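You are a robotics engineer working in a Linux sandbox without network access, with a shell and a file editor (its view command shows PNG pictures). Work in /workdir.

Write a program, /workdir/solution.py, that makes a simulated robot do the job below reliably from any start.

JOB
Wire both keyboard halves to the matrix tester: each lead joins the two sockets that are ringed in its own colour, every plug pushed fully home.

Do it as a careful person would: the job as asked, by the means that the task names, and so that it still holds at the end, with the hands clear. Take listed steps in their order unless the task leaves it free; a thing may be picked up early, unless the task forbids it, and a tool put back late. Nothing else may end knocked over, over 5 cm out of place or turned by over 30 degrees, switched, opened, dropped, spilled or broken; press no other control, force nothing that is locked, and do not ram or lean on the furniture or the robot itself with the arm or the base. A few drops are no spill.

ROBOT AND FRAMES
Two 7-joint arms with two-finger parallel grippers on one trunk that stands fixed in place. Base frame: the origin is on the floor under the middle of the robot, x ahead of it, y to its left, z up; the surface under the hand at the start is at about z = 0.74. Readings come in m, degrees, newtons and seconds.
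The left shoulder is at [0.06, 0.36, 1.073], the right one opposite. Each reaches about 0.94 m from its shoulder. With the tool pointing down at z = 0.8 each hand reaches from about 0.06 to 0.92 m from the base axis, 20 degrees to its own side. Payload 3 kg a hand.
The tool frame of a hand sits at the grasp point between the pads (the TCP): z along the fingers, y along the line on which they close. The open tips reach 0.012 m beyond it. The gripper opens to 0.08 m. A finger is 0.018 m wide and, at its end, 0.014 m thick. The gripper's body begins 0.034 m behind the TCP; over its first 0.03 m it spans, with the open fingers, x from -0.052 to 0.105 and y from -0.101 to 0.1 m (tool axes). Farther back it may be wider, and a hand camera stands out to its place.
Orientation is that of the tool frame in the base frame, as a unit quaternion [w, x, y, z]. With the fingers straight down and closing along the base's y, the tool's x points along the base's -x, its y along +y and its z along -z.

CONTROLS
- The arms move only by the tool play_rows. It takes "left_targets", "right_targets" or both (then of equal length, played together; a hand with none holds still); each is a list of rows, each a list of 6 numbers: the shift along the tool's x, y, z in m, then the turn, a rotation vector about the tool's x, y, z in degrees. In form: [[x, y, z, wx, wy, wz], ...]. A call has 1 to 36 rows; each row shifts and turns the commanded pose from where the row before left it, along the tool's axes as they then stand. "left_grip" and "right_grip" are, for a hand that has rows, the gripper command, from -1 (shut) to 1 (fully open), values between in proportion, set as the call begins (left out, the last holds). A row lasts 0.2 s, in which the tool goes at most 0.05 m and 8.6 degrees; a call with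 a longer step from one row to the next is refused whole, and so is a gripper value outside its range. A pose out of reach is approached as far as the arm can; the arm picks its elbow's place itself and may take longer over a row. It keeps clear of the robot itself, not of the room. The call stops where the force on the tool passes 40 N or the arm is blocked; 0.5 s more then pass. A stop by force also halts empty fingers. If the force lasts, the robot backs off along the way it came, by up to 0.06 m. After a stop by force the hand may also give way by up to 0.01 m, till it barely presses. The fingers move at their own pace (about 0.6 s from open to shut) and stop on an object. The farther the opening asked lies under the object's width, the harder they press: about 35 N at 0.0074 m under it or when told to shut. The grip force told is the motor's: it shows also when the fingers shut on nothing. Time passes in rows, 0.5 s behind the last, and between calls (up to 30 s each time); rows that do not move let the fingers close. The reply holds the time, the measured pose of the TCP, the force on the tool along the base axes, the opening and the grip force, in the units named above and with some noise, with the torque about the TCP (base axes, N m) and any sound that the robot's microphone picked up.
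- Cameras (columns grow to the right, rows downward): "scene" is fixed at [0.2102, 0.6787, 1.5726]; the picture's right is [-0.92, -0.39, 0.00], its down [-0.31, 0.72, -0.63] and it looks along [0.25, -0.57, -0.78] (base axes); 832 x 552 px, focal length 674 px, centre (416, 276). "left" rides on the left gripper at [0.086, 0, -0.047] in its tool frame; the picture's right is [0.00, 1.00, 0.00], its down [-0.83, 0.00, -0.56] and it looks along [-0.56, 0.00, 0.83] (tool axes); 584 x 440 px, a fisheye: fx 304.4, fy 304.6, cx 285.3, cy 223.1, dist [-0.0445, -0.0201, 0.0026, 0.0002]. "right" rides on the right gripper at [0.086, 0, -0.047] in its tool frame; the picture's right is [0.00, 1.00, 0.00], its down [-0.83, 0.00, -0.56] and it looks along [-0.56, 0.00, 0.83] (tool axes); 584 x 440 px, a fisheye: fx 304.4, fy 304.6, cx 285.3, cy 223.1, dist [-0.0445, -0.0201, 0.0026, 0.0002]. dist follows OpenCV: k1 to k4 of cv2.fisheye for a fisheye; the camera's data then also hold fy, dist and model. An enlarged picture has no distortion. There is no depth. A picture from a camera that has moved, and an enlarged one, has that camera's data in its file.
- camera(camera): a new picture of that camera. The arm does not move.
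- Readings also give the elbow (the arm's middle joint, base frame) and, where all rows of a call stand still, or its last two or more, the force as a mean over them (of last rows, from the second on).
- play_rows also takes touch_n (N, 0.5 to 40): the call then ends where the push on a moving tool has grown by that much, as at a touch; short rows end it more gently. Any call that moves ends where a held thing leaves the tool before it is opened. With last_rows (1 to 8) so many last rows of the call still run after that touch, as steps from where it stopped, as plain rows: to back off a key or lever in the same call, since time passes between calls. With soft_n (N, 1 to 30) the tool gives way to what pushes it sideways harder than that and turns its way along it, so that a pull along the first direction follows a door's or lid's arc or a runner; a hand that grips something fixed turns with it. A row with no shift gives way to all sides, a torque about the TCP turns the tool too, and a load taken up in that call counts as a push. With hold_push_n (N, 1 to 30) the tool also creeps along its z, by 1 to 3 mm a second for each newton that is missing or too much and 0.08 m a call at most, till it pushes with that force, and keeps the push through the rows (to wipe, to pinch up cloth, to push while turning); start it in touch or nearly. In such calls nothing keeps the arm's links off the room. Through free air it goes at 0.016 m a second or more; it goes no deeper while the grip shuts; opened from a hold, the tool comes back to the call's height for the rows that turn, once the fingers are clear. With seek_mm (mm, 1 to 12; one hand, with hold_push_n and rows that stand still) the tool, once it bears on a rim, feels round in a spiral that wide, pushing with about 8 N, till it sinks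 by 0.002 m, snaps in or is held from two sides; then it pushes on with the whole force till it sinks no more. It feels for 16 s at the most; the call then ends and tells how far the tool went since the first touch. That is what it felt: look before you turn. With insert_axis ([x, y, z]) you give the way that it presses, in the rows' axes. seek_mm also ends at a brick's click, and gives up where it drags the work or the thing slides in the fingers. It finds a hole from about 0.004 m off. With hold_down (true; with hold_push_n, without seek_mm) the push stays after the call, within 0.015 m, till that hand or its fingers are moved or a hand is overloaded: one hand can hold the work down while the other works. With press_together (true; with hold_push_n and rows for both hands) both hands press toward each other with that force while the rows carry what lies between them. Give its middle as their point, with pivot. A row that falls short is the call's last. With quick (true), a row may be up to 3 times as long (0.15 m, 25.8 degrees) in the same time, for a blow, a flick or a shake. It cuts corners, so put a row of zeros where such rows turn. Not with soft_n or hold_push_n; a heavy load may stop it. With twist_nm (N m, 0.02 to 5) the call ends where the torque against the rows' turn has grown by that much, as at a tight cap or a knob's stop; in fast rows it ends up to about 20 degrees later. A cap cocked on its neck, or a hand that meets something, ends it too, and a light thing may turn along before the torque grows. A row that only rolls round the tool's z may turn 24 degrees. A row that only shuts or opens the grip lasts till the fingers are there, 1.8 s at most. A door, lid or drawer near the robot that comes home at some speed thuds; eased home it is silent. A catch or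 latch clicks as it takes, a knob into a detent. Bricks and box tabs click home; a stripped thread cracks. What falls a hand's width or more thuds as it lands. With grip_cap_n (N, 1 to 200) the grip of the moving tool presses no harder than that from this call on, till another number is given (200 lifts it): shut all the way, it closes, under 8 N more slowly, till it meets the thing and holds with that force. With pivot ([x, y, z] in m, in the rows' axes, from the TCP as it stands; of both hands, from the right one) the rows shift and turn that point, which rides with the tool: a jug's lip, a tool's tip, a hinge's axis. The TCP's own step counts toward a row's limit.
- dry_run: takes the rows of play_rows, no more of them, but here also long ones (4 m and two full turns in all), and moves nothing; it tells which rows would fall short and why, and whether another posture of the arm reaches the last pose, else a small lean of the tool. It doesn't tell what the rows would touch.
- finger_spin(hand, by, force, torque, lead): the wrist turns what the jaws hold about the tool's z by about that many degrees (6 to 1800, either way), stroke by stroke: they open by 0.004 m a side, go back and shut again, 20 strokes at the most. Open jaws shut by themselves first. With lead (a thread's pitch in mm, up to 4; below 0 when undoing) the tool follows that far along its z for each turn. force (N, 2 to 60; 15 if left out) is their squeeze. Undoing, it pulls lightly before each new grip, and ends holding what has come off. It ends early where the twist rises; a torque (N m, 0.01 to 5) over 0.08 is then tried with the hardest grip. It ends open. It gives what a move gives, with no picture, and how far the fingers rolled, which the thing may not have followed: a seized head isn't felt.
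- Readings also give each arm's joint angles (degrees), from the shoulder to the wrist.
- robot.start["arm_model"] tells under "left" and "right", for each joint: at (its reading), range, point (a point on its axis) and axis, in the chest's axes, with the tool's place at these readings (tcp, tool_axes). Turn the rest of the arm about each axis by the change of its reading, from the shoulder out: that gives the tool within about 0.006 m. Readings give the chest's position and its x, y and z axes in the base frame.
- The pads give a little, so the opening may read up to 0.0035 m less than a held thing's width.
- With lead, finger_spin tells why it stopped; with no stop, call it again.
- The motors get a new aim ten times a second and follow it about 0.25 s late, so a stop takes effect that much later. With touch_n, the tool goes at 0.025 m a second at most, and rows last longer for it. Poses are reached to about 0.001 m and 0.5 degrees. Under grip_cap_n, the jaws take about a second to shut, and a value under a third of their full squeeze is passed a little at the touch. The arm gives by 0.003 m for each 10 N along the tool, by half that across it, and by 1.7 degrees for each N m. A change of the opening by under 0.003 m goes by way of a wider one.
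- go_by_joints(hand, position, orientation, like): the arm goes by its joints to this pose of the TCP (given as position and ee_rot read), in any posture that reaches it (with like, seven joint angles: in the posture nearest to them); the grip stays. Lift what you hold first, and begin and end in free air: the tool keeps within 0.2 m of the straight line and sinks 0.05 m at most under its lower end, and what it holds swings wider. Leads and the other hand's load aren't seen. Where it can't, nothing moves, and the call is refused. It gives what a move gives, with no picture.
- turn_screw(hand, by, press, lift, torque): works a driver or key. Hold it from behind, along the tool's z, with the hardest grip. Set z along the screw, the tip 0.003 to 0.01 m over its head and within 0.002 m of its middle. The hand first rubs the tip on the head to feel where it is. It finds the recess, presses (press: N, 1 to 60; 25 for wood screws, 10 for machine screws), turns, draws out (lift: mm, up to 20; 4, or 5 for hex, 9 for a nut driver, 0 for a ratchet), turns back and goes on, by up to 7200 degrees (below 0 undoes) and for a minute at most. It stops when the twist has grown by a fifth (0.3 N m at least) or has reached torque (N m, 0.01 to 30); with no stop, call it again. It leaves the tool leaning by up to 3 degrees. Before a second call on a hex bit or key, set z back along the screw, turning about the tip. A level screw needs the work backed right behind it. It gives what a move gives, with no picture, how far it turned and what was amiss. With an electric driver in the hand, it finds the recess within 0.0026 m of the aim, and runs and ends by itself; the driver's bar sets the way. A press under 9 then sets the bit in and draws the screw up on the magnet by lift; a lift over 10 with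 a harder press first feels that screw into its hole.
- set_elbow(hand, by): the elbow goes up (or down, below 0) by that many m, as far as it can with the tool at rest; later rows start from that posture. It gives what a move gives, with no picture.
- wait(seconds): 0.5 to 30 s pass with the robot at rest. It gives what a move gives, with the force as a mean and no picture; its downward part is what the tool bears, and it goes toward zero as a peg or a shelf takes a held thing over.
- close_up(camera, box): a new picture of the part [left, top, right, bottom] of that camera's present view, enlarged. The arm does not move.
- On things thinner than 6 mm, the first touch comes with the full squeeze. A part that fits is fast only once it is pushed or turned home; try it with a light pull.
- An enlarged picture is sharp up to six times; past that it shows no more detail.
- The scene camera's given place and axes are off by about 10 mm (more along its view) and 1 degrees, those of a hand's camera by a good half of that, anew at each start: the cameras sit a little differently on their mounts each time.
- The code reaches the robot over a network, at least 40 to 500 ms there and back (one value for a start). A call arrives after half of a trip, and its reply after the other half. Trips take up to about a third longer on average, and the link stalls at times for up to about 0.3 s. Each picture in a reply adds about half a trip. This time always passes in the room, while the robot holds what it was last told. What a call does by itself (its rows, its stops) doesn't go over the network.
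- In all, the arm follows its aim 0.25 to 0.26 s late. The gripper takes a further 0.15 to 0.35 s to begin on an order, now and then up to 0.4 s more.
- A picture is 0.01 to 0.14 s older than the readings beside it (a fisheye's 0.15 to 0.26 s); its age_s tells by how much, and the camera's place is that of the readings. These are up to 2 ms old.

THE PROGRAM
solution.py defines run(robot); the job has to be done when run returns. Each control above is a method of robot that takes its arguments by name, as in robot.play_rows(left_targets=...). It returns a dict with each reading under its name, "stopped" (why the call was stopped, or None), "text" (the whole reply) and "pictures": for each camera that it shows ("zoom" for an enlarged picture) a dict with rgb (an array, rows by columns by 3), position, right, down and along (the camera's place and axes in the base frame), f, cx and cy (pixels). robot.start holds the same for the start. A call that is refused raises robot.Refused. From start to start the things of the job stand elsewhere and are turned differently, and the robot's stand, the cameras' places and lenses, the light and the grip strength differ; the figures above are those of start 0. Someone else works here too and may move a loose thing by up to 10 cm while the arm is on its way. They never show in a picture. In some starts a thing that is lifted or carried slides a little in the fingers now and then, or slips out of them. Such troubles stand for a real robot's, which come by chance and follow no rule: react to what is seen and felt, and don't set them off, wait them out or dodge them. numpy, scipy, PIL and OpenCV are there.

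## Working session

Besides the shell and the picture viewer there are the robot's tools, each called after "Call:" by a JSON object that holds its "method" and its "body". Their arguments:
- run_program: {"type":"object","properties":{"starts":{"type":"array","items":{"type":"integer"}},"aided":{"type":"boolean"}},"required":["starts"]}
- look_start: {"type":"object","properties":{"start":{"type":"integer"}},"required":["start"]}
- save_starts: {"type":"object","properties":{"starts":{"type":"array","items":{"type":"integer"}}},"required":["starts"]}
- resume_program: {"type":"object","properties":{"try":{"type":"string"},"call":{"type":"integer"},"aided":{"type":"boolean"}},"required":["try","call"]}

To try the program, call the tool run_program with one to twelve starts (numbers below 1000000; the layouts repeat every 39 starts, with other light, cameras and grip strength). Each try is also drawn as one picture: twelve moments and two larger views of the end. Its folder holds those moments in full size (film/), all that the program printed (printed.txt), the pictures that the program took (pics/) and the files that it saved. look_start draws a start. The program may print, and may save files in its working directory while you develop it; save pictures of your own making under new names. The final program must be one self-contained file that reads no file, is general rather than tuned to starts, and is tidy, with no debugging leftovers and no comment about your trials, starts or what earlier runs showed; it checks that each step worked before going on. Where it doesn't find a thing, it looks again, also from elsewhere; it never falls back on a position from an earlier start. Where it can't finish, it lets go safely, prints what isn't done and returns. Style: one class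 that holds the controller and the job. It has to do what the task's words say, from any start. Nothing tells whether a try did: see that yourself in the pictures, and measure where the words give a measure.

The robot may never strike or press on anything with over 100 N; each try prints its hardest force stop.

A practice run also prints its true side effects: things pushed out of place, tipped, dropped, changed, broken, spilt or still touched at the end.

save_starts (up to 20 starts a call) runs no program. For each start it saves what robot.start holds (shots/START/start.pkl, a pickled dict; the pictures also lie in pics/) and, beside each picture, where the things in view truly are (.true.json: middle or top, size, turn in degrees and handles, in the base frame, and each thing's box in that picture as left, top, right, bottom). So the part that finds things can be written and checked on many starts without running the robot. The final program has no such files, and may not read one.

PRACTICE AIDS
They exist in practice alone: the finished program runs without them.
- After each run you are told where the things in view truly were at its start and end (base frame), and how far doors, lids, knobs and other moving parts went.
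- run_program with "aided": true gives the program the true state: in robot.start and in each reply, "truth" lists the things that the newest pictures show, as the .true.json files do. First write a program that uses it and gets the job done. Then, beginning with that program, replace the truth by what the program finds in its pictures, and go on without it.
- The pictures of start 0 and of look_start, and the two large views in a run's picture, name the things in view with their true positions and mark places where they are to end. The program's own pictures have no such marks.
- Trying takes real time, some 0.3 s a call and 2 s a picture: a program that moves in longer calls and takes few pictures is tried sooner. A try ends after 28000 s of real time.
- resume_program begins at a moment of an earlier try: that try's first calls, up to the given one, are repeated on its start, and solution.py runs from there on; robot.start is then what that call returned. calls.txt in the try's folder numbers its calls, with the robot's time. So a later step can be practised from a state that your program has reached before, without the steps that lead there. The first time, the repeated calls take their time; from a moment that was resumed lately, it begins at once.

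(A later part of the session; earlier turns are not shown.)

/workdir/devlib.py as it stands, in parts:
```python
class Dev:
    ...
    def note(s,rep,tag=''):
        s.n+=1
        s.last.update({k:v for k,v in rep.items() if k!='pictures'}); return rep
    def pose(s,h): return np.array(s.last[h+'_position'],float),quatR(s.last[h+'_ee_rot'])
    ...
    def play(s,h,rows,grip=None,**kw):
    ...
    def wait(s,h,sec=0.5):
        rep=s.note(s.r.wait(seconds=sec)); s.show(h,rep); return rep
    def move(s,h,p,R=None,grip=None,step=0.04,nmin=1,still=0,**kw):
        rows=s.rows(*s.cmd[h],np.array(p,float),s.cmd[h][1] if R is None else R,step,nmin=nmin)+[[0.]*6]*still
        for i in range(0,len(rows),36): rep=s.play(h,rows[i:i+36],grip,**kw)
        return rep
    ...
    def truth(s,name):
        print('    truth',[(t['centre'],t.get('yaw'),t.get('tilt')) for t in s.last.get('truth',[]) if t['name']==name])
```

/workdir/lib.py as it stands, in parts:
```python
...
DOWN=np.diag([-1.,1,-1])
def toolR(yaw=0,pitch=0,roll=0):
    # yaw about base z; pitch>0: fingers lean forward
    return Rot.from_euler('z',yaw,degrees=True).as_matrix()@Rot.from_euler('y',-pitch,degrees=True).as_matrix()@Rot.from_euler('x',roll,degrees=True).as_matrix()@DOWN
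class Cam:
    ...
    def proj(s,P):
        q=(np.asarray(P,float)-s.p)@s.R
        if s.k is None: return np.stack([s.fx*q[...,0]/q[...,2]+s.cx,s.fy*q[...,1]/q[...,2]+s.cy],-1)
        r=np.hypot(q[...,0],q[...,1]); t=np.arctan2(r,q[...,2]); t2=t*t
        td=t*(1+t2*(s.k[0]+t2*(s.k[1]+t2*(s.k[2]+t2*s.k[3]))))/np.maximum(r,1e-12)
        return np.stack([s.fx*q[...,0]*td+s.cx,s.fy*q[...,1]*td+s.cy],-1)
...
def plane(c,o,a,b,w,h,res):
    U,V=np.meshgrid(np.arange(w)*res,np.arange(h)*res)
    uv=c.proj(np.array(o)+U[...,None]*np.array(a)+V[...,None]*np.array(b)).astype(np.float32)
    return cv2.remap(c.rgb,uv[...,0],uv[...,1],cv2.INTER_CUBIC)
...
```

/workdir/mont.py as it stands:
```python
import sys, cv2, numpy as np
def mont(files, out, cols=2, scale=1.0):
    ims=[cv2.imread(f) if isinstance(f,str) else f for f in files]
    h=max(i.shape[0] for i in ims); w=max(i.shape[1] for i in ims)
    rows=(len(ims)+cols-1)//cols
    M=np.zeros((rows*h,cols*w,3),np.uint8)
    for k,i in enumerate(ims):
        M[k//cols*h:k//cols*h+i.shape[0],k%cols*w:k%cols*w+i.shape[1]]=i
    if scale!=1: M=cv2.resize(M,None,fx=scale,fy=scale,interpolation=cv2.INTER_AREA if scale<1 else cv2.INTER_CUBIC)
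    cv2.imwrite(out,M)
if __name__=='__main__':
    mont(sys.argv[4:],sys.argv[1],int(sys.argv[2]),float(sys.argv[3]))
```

View /workdir/view/a.png

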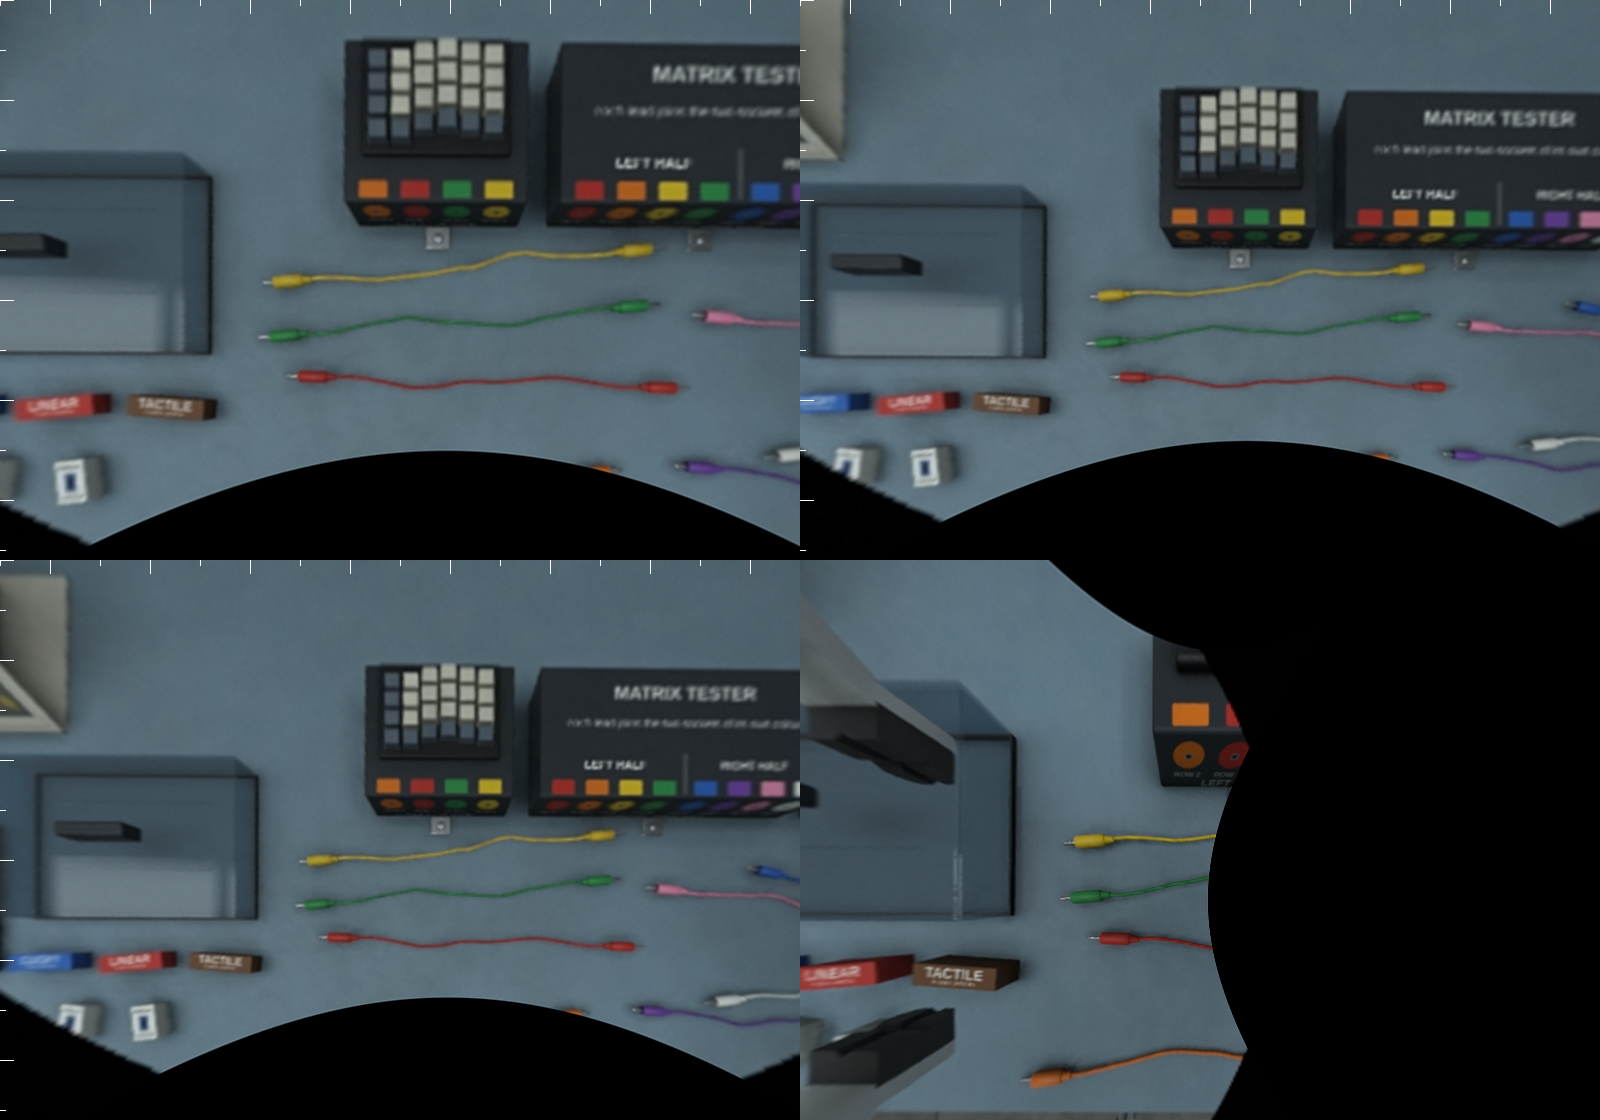

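```bash
cd /workdir; cat > t4.py <<'E'
from lib import *
from scipy import ndimage as ni
OFF=np.array([315,279,243,207,129,93,57,21,-21,-57,-93,-129,-207,-243,-279,-315])*1e-3
def score(c):
    im=plane(c,(0.95,0.6,0.798),(0,-1,0),(-1,0,0),1200,550,0.001).astype(np.float32)
    v=np.log(im.max(-1)+8)
    inner=cv2.erode(cv2.blur(v,(5,3)),np.ones((7,15),np.uint8))
    side=cv2.blur(v,(5,11)); back=cv2.blur(v,(21,3))
    s=inner-np.maximum.reduce([np.roll(side,18,1),np.roll(side,-18,1),np.roll(back,13,0)])
    return im,s
cols={}
for st in range(20):
    d=pickle.load(open(f'shots/{st}/start.pkl','rb'))
    S=[score(Cam(d['pictures'][h])) for h in ('left','right')]
    s=cv2.GaussianBlur(np.clip(np.maximum(S[0][1],S[1][1]),0,1),(0,0),2)
    best=(0,)
    for a in np.radians(np.arange(-15,15.1,0.5)):
        acc=sum(np.roll(s,(int(round(-o*np.sin(a)*1e3)),int(round(o*np.cos(a)*1e3))),(0,1)) for o in OFF)
        if acc.max()>best[0]: best=(acc.max(),a,*np.unravel_index(acc.argmax(),acc.shape))
    _,a,r,cc=best; x=0.95-r*1e-3; y=0.6-cc*1e-3
    dev=[];cols[st]=[]
    for k,o in enumerate(OFF):
        im,sc=S[k//8]
        rr=int(round(r+o*np.sin(a)*1e3)); c2=int(round(cc-o*np.cos(a)*1e3))
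        w=np.clip(sc[rr-8:rr+9,c2-10:c2+11],0,None)**2; j,i=ni.center_of_mass(w) if w.sum()>0 else (8,10)
        dev.append((j-8,i-10)); cols[st].append(im[int(rr+j-8)-2:int(rr+j-8)+3,int(c2+i-10)-5:int(c2+i-10)+6].mean((0,1)))
    dev=np.array(dev)
    print(st,'face x %.3f y %.3f yaw %.1f score %.1f'%(x-0.0105,y,np.degrees(a),best[0]),dev.reshape(4,4,2).mean(1).round(0).astype(int).tolist())
np.set_printoptions(linewidth=200)
C=np.array([cols[s] for s in range(20)]); np.save('patchcols.npy',C)
im=np.kron(C,np.ones((24,40,1))).astype(np.uint8); cv2.imwrite('view/a.png',im[...,::-1])
E
python3 t4.py
```

```text
0 face x 0.666 y -0.054 yaw 0.0 score 11.3 [[-7, -5], [-7, -6], [0, 0], [1, -1]]
1 face x 0.779 y -0.049 yaw 0.0 score 11.0 [[7, 6], [6, 7], [0, 2], [0, 2]]
2 face x 0.670 y 0.048 yaw -1.0 score 7.8 [[-1, -1], [-4, 4], [4, 4], [1, -2]]
3 face x 0.576 y 0.042 yaw 0.5 score 12.4 [[0, -4], [-1, 3], [0, 1], [0, 0]]
4 face x 0.615 y -0.050 yaw 0.0 score 8.3 [[0, -4], [-1, -1], [1, 1], [0, 6]]
5 face x 0.619 y 0.039 yaw 0.0 score 9.6 [[1, -3], [1, -2], [-6, -10], [-5, -9]]
6 face x 0.670 y 0.002 yaw 0.5 score 11.9 [[-2, 1], [-1, -1], [2, 2], [0, 0]]
7 face x 0.716 y -0.006 yaw 0.5 score 8.6 [[-8, -5], [0, 0], [0, 0], [1, -3]]
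8 face x 0.768 y -0.048 yaw -0.5 score 10.6 [[8, 5], [8, -2], [0, 1], [0, -2]]
9 face x 0.724 y 0.005 yaw -0.5 score 8.2 [[1, 2], [-1, -3], [5, 8], [2, 4]]
10 face x 0.577 y -0.044 yaw 0.0 score 9.3 [[0, 0], [1, -2], [-1, -5], [-1, -7]]
11 face x 0.773 y -0.050 yaw 0.5 score 10.9 [[1, 1], [4, -4], [-1, 0], [1, 1]]
12 face x 0.671 y -0.056 yaw 0.0 score 13.8 [[1, 0], [1, 0], [-2, -1], [-1, 0]]
13 face x 0.773 y -0.048 yaw 1.0 score 9.5 [[5, -2], [6, -8], [-1, 0], [1, 2]]
14 face x 0.777 y -0.052 yaw -0.5 score 10.0 [[8, -4], [6, -7], [0, 1], [-1, 4]]
15 face x 0.520 y -0.001 yaw -1.5 score 10.3 [[3, -2], [-2, -1], [6, -4], [2, 1]]
16 face x 0.773 y -0.052 yaw 1.0 score 9.5 [[-1, -3], [2, -1], [-3, 2], [1, 5]]
17 face x 0.726 y 0.004 yaw 0.5 score 11.9 [[0, -1], [0, -2], [6, 7], [6, 9]]
18 face x 0.726 y -0.006 yaw -1.0 score 10.4 [[0, -4], [-4, 1], [2, 0], [-1, 3]]
19 face x 0.727 y -0.004 yaw 0.0 score 11.0 [[-1, -3], [0, -1], [1, 3], [-1, 1]]
```

View /workdir/view/a.png

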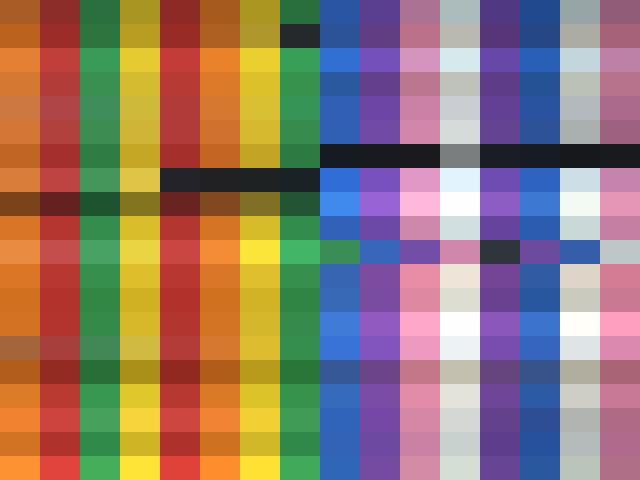

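```bash
cd /workdir; cat > t5.py <<'E'
from lib import *
ims=[]
for st,h in ((12,'left'),(12,'right'),(19,'left'),(10,'left'),(17,'left'),(18,'left')):
    d=pickle.load(open(f'shots/{st}/start.pkl','rb')); c=Cam(d['pictures']['scene']); p=np.array(d[h+'_position'])
    u,v=c.proj(p+[0,0,0.06]); r=0.15/np.linalg.norm(p-c.p)*c.fx; k=260/r
    M=np.array([[k,0,260-k*u],[0,k,260-k*v]]); im=cv2.warpAffine(c.rgb,M,(520,520),flags=cv2.INTER_CUBIC)
    def line(a,b,col):
        q=c.proj(p+np.array([a,b])@DOWN.T)@M[:,:2].T+M[:,2]; cv2.line(im,tuple(q[0].astype(int)),tuple(q[1].astype(int)),col,1)
    for x0,col in ((-0.052,(255,0,0)),(-0.02,(255,255,0)),(0.02,(0,255,0))): line((x0,-.1,-.034),(x0,.1,-.034),col)
    for y in (-.1,.1): line((-.052,y,-.034),(.02,y,-.034),(0,255,255))
    line((0,-.04,.012),(0,.04,.012),(255,0,255)); line((0,0,0),(.086,0,-.047),(255,0,255))
    ims.append(im)
cv2.imwrite('view/a.png',np.vstack([np.hstack(ims[:3]),np.hstack(ims[3:])])[...,::-1])
E
python3 t5.py
```

```text
(no output)
```

View /workdir/view/a.png

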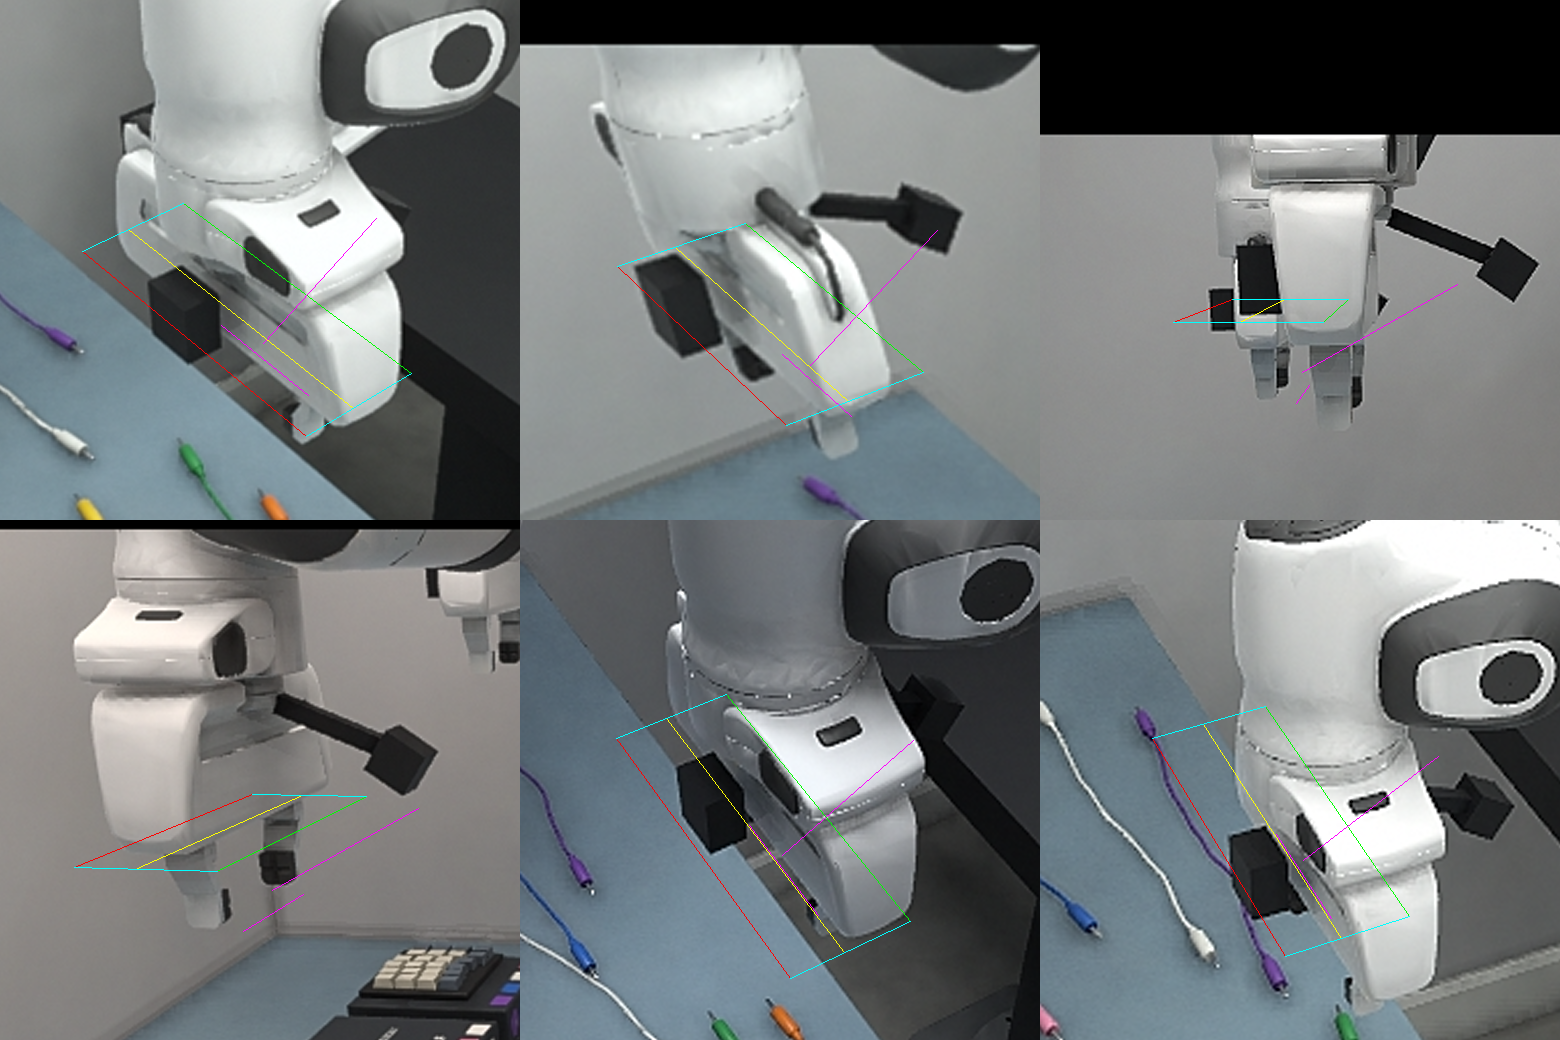

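```bash
cd /workdir; cat > body.py <<'E'
def run(robot):
    d=Dev(robot); h='left'
    d.show=lambda h,rep,t=None: print('#%d t=%.1f'%(d.n,rep['time_s']),rep[h+'_position'],rep[h+'_force'],rep[h+'_width'],rep['stopped'],rep.get('heard'),'%.1f'%(time.time()-t) if t else '')
    d.cmd[h]=(np.array([0.617,0.361,0.826]),toolR(95))
    def pic(c=h):
        d.note(robot.camera(camera=c)); d.truth('yellow plug')
    d.move(h,[0.58,0.36,1.0],toolR(60),step=0.025); pic()
    d.move(h,[0.57,0.35,1.12],toolR(0),step=0.025); pic()
    d.wait(h,1); pic(); d.wait(h,0.5); pic(); pic('scene')
    L=np.array([0.50,0.36]); S=np.array([0.6732,0.0068,0.786]); E=S[:2]-[0.05,0]
    e=(E-L)/np.linalg.norm(E-L); yaw=np.degrees(np.arctan2(e[1],e[0]))
    d.move(h,[*(L+0.08*e),1.12],toolR(yaw),step=0.025,still=3); pic(); pic('scene')
    for r,z in ((0.12,1.04),(0.2,0.98),(0.27,0.91),(0.33,0.85)):
        d.move(h,[*(L+r*e),z],toolR(yaw),step=0.02); pic('scene')
    d.move(h,[*E,0.83],toolR(0),step=0.02); pic('scene')
    d.move(h,[*E,0.786],toolR(0),step=0.02,still=1); 
    p=S-[0.03,0,0]; d.move(h,p,still=1); d.move(h,d.cmd[h][0]+p-d.pose(h)[0],still=1)
    d.note(robot.close_up(camera=h,box=[215,290,355,430]))
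    d.move(h,d.cmd[h][0]+[0.025,0,0],step=0.003,still=2)
    d.move(h,d.cmd[h][0]-[0.005,0,0],step=0.003,still=1)
    d.play(h,[[0]*6],grip=-0.5)
    d.move(h,d.cmd[h][0]+[-0.005,0,0.05])
    d.move(h,[0.55,0.2,0.95],toolR(0,-25),still=2); pic(); pic('scene')
E
cat lib.py devlib.py body.py > solution.py
```

```text
(no output)
```

Call:
{"method": "resume_program", "body": {"try": "runs/004_start0", "call": 43, "aided": true}}

```text
start 0: the program ran to its end; ended at 82 s after 33 calls; force stops 0; side effects: none; picture: runs/006_start0/film.png
truly, at the start (base frame, m): red lead middle [0.518, 0.162, 0.743]; red plug middle [0.514, -0.013, 0.746], turned -2.0 degrees; red plug middle [0.523, 0.337, 0.746], turned -2.0 degrees; orange lead middle [0.41, 0.226, 0.743]; orange plug middle [0.43, 0.052, 0.746], turned 6.0 degrees; orange plug middle [0.39, 0.4, 0.746], turned 6.0 degrees; yellow lead middle [0.633, 0.187, 0.743]; yellow plug middle [0.65, 0.013, 0.746], turned 5.0 degrees; yellow plug middle [0.617, 0.361, 0.746], turned 5.0 degrees; green lead middle [0.579, 0.19, 0.743]; green plug middle [0.594, 0.016, 0.746], turned 2.0 degrees; green plug middle [0.563, 0.364, 0.746], turned 5.0 degrees; blue lead middle [0.57, -0.359, 0.743]; blue plug middle [0.606, -0.188, 0.746], turned -12.0 degrees; blue plug middle [0.533, -0.531, 0.746], turned -12.0 degrees; purple lead middle [0.421, -0.221, 0.743]
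truly, at the end (base frame, m): red lead middle [0.518, 0.162, 0.743]; red plug middle [0.514, -0.013, 0.746], turned -2.0 degrees; red plug middle [0.523, 0.337, 0.746], turned 1.0 degrees; orange lead middle [0.41, 0.226, 0.743]; orange plug middle [0.43, 0.052, 0.746], turned 6.0 degrees; orange plug middle [0.39, 0.4, 0.746], turned 6.0 degrees; yellow lead middle [0.557, 0.119, 0.752]; yellow plug middle [0.51, 0.285, 0.746], turned -172.0 degrees; yellow plug middle [0.662, 0.008, 0.778], turned 55.0 degrees; green lead middle [0.576, 0.19, 0.743]; green plug middle [0.594, 0.016, 0.746], turned 2.0 degrees; green plug middle [0.563, 0.365, 0.746], turned 3.0 degrees; blue lead middle [0.57, -0.359, 0.743]; blue plug middle [0.606, -0.188, 0.746], turned -12.0 degrees; blue plug middle [0.533, -0.531, 0.746], turned -12.0 degrees; purple lead middle [0.421, -0.221, 0.743]
#1 t=51.3 [0.5789, 0.3602, 0.9995] [0.1, 0.5, -0.1] 0.0107 None None 3.9
    truth [([0.588, 0.177, 0.75], -135.0, 70), ([0.579, 0.36, 0.992], 89.0, 91)]
#3 t=53.6 [0.5683, 0.3493, 1.1207] [-0.7, -0.2, -0.6] 0.0107 None None 4.2
    truth [([0.45, 0.35, 0.81], 178.0, 9), ([0.569, 0.349, 1.112], 26.0, 91)]
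#5 t=55.2 [0.5682, 0.3493, 1.1206] [0.2, -0.6, -0.5] 0.0107 None None 
    truth [([0.481, 0.349, 0.804], 178.0, 2), ([0.569, 0.349, 1.112], 26.0, 91)]
#7 t=56.4 [0.5682, 0.3493, 1.1206] [0.5, 0.0, -0.3] 0.0106 None None 
    truth [([0.49, 0.349, 0.803], 178.0, 1), ([0.569, 0.349, 1.112], 26.0, 91)]
    truth [([0.49, 0.349, 0.803], 178.0, 1), ([0.569, 0.349, 1.112], 26.0, 91)]
#10 t=59.6 [0.5248, 0.2852, 1.1214] [-0.2, 0.4, -0.5] 0.011 None None 4.9
    truth [([0.498, 0.349, 0.802], 108.0, 2), ([0.525, 0.285, 1.113], -48.0, 91)]
    truth [([0.498, 0.349, 0.802], 107.0, 2), ([0.525, 0.285, 1.113], -48.0, 91)]
#13 t=61.3 [0.5384, 0.2467, 1.0406] [-0.2, 0.0, 0.3] 0.0107 None None 2.5
    truth [([0.502, 0.35, 0.76], 104.0, 37), ([0.539, 0.246, 1.032], -46.0, 91)]
#15 t=63.2 [0.5635, 0.1709, 0.9797] [-0.4, 0.9, 0.4] 0.0107 None None 3.3
    truth [([0.493, 0.342, 0.748], 148.0, 77), ([0.564, 0.171, 0.971], -47.0, 91)]
#17 t=64.9 [0.5874, 0.1057, 0.9095] [-0.3, 1.8, -1.2] 0.0107 None None 2.9
    truth [([0.504, 0.343, 0.746], -173.0, 90), ([0.588, 0.105, 0.901], -46.0, 91)]
#19 t=66.6 [0.6082, 0.0486, 0.8514] [-0.2, 0.7, -0.7] 0.0107 None None 3.1
    truth [([0.504, 0.345, 0.746], -173.0, 90), ([0.608, 0.048, 0.843], -46.0, 91)]
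#21 t=69.1 [0.6223, 0.0062, 0.8303] [-0.1, 0.4, -0.3] 0.0107 None None 5.4
    truth [([0.51, 0.285, 0.746], -172.0, 90), ([0.622, 0.006, 0.822], 29.0, 91)]
#23 t=70.6 [0.6234, 0.007, 0.786] [0.9, 0.3, 0.6] 0.0107 None None 2.6
#24 t=71.6 [0.6433, 0.0076, 0.7856] [-0.7, -0.5, -0.7] 0.0107 None None 1.6
#25 t=72.5 [0.6436, 0.0069, 0.7863] [-0.6, -0.9, 0.5] 0.0107 None None 1.5
#27 t=75.4 [0.6616, 0.0077, 0.7862] [-16.5, 6.7, 3.6] 0.0107 None snap 5.5
#28 t=76.5 [0.6616, 0.0077, 0.7861] [-3.0, 3.3, -0.6] 0.0107 None None 2.4
#29 t=78.1 [0.6616, 0.0077, 0.7862] [0.5, -0.1, -0.5] 0.0196 None None 1.3
#30 t=79.1 [0.6573, 0.0056, 0.8371] [0.3, 0.7, -0.3] 0.0196 None None 0.7
#31 t=81.4 [0.55, 0.1979, 0.9524] [-0.2, 0.5, 0.2] 0.0196 None None 1.4
    truth [([0.51, 0.285, 0.746], -172.0, 90), ([0.662, 0.008, 0.778], 55.0, 90)]
    truth [([0.51, 0.285, 0.746], -172.0, 90), ([0.662, 0.008, 0.778], 55.0, 90)]
```

```bash
cd /workdir; D=$(ls -d runs/* | tail -1); head -12 $D/printed.txt | cut -c1-150; python3 mont.py view/a.png 3 0.75 $(ls $D/pics/*scene.png | tail -8) $(ls $D/pics/*left.png | tail -1)
```

```text
#1 t=51.3 [0.5789, 0.3602, 0.9995] [0.1, 0.5, -0.1] 0.0107 None None 3.9
    truth [([0.588, 0.177, 0.75], -135.0, 70), ([0.579, 0.36, 0.992], 89.0, 91)]
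#3 t=53.6 [0.5683, 0.3493, 1.1207] [-0.7, -0.2, -0.6] 0.0107 None None 4.2
    truth [([0.45, 0.35, 0.81], 178.0, 9), ([0.569, 0.349, 1.112], 26.0, 91)]
#5 t=55.2 [0.5682, 0.3493, 1.1206] [0.2, -0.6, -0.5] 0.0107 None None 
    truth [([0.481, 0.349, 0.804], 178.0, 2), ([0.569, 0.349, 1.112], 26.0, 91)]
#7 t=56.4 [0.5682, 0.3493, 1.1206] [0.5, 0.0, -0.3] 0.0106 None None 
    truth [([0.49, 0.349, 0.803], 178.0, 1), ([0.569, 0.349, 1.112], 26.0, 91)]
    truth [([0.49, 0.349, 0.803], 178.0, 1), ([0.569, 0.349, 1.112], 26.0, 91)]
#10 t=59.6 [0.5248, 0.2852, 1.1214] [-0.2, 0.4, -0.5] 0.011 None None 4.9
    truth [([0.498, 0.349, 0.802], 108.0, 2), ([0.525, 0.285, 1.113], -48.0, 91)]
    truth [([0.498, 0.349, 0.802], 107.0, 2), ([0.525, 0.285, 1.113], -48.0, 91)]
```

View /workdir/view/a.png

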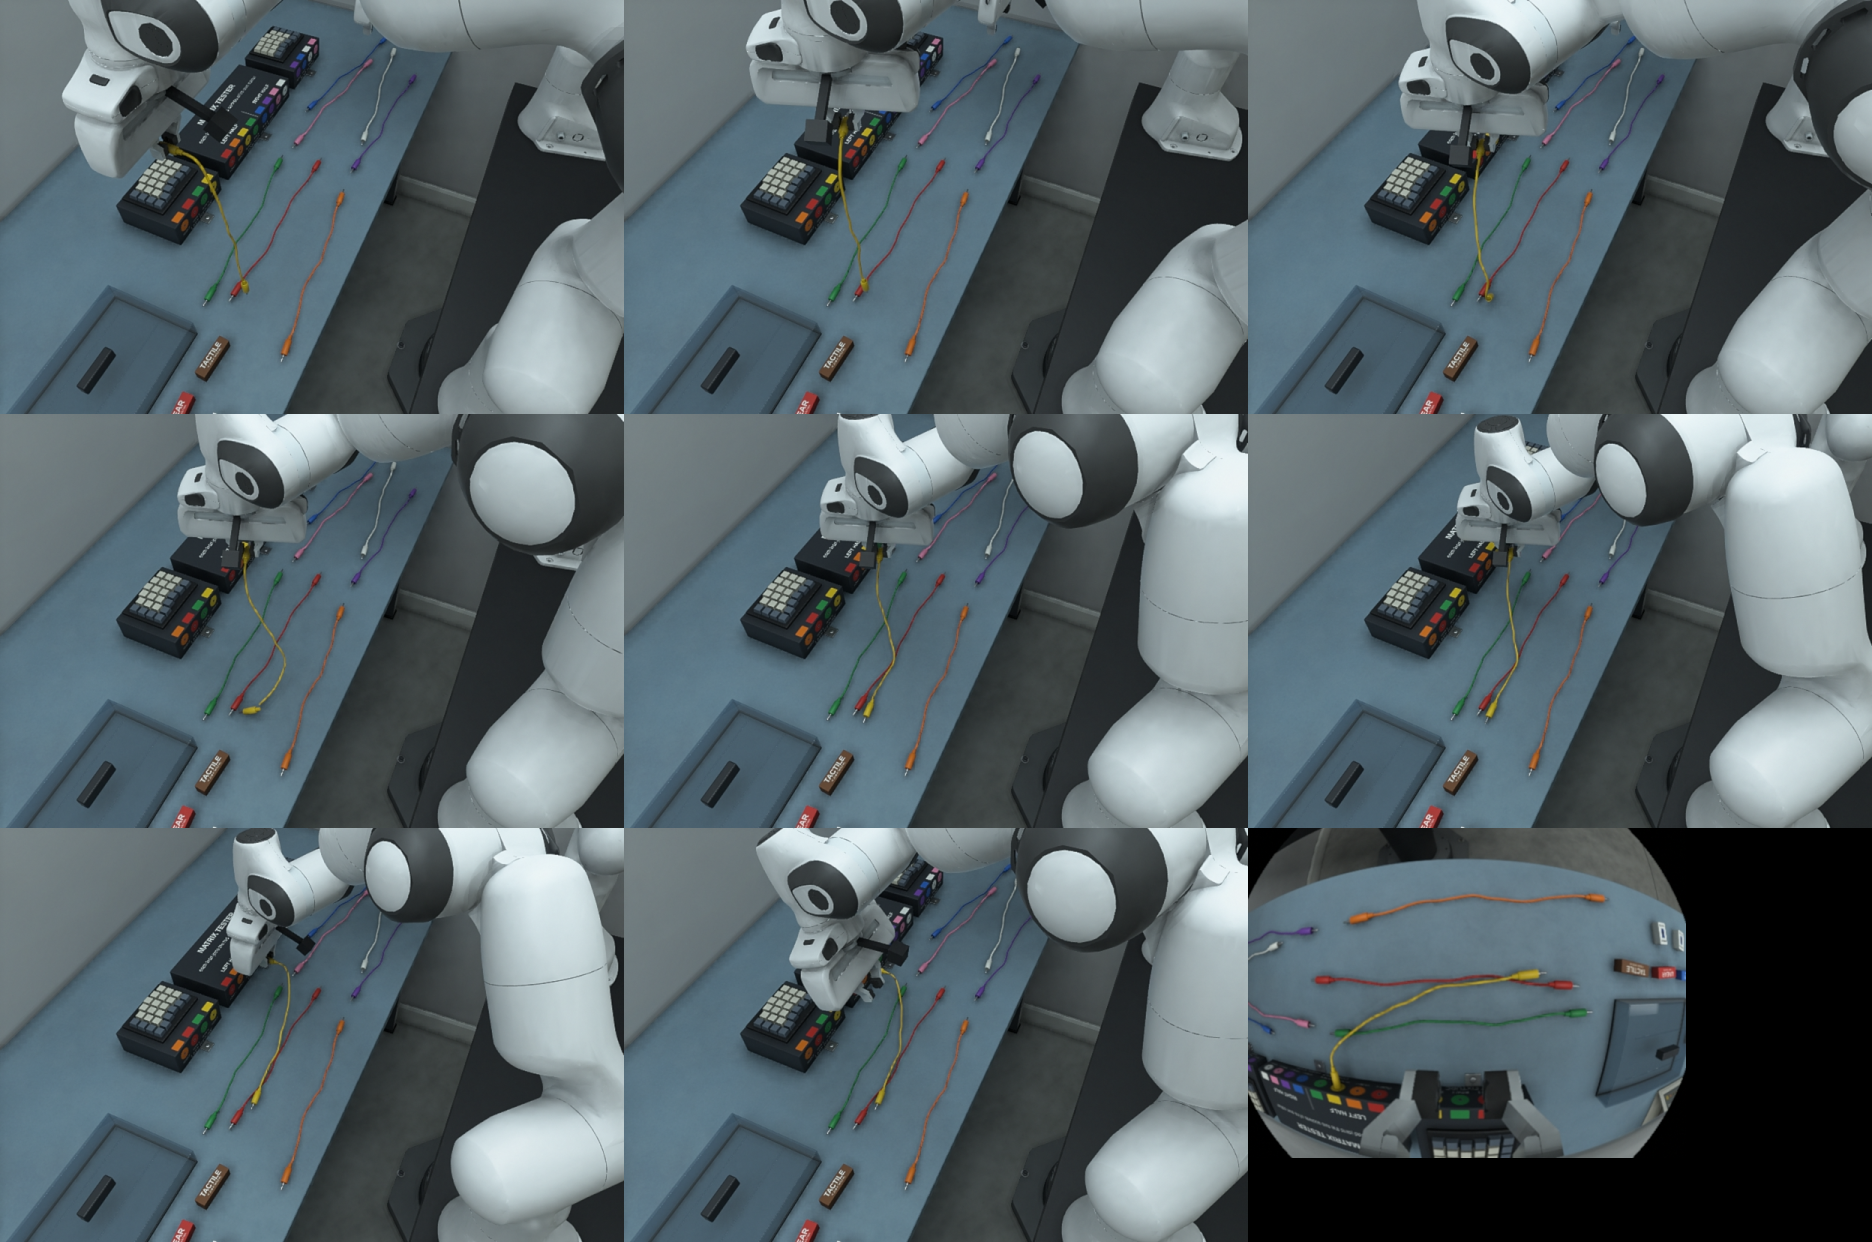

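```bash
cd /workdir; cat > t6.py <<'E'
from lib import *
RIG={0:(.673,-.05),1:(.773,-.05),2:(.673,.05),3:(.573,.05),4:(.623,-.05),5:(.623,.05),6:(.673,0),7:(.723,0),8:(.773,-.05),9:(.723,0),10:(.573,-.05),11:(.773,-.05),12:(.673,-.05),13:(.773,-.05),14:(.773,-.05),15:(.523,0),16:(.773,-.05),17:(.723,0),18:(.723,0),19:(.723,0)}
if __name__=='__main__':
  canvas=np.full((900,1800,3),40,np.uint8)
  for st in range(20):
    d=pickle.load(open(f'shots/{st}/start.pkl','rb')); fx,cy=RIG[st]
    Ts=[]
    for h,y0 in (('left',cy+0.42),('right',cy-0.02)):
        c=Cam(d['pictures'][h])
        im=plane(c,(fx-0.025,y0,0.744),(0,-1,0),(-1,0,0),400,270,0.001).astype(np.float32)
        ok=cv2.erode((im.max(-1)>12).astype(np.uint8),np.ones((9,9)))>0
        T=np.median(im[ok],0); Ts.append(T)
        L=np.log((cv2.GaussianBlur(im,(0,0),0.8).clip(0)[ok]+4)/(T+4))
        col=im[ok].clip(0,255).astype(np.uint8)
        a=L[:,0]-L[:,1]; b=L[:,2]-L[:,1]; v=L[:,2]
        X=(350+a*220).astype(int).clip(0,899); Y=(300-b*250).astype(int).clip(0,899); canvas[Y,X]=col
        X=(1250+a*220).astype(int).clip(900,1799); Y=(300-v*300).astype(int).clip(0,899); canvas[Y,X]=col
    print(st,np.round(Ts).astype(int).tolist(),end='; ')
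  for k in np.arange(-1,2.1,0.5):
    for x0 in (350,1250): cv2.line(canvas,(int(x0+k*220),0),(int(x0+k*220),899),(90,90,90),1)
  for k in np.arange(-2,1.1,0.5):
    cv2.line(canvas,(0,int(300-k*250)),(899,int(300-k*250)),(90,90,90),1); cv2.line(canvas,(900,int(300-k*300)),(1799,int(300-k*300)),(90,90,90),1)
  cv2.imwrite('view/a.png',cv2.resize(canvas[...,::-1],None,fx=0.8,fy=0.8,interpolation=cv2.INTER_AREA))
E
python3 t6.py
```

```text
0 [[89, 108, 118], [77, 97, 110]]; 1 [[90, 105, 112], [79, 91, 97]]; 2 [[120, 145, 161], [96, 124, 144]]; 3 [[114, 135, 145], [88, 107, 115]]; 4 [[115, 141, 162], [97, 114, 132]]; 5 [[116, 135, 148], [97, 113, 129]]; 6 [[103, 120, 135], [90, 107, 119]]; 7 [[127, 148, 163], [96, 118, 140]]; 8 [[135, 155, 166], [137, 160, 172]]; 9 [[108, 129, 143], [94, 117, 132]]; 10 [[137, 167, 184], [106, 125, 140]]; 11 [[110, 128, 138], [106, 117, 124]]; 12 [[110, 126, 131], [101, 118, 125]]; 13 [[114, 132, 141], [119, 137, 148]]; 14 [[118, 135, 149], [113, 132, 150]]; 15 [[97, 112, 112], [84, 94, 96]]; 16 [[111, 134, 141], [105, 121, 130]]; 17 [[136, 155, 168], [95, 108, 119]]; 18 [[103, 124, 135], [89, 107, 120]]; 19 [[139, 158, 166], [97, 116, 124]]; 
```

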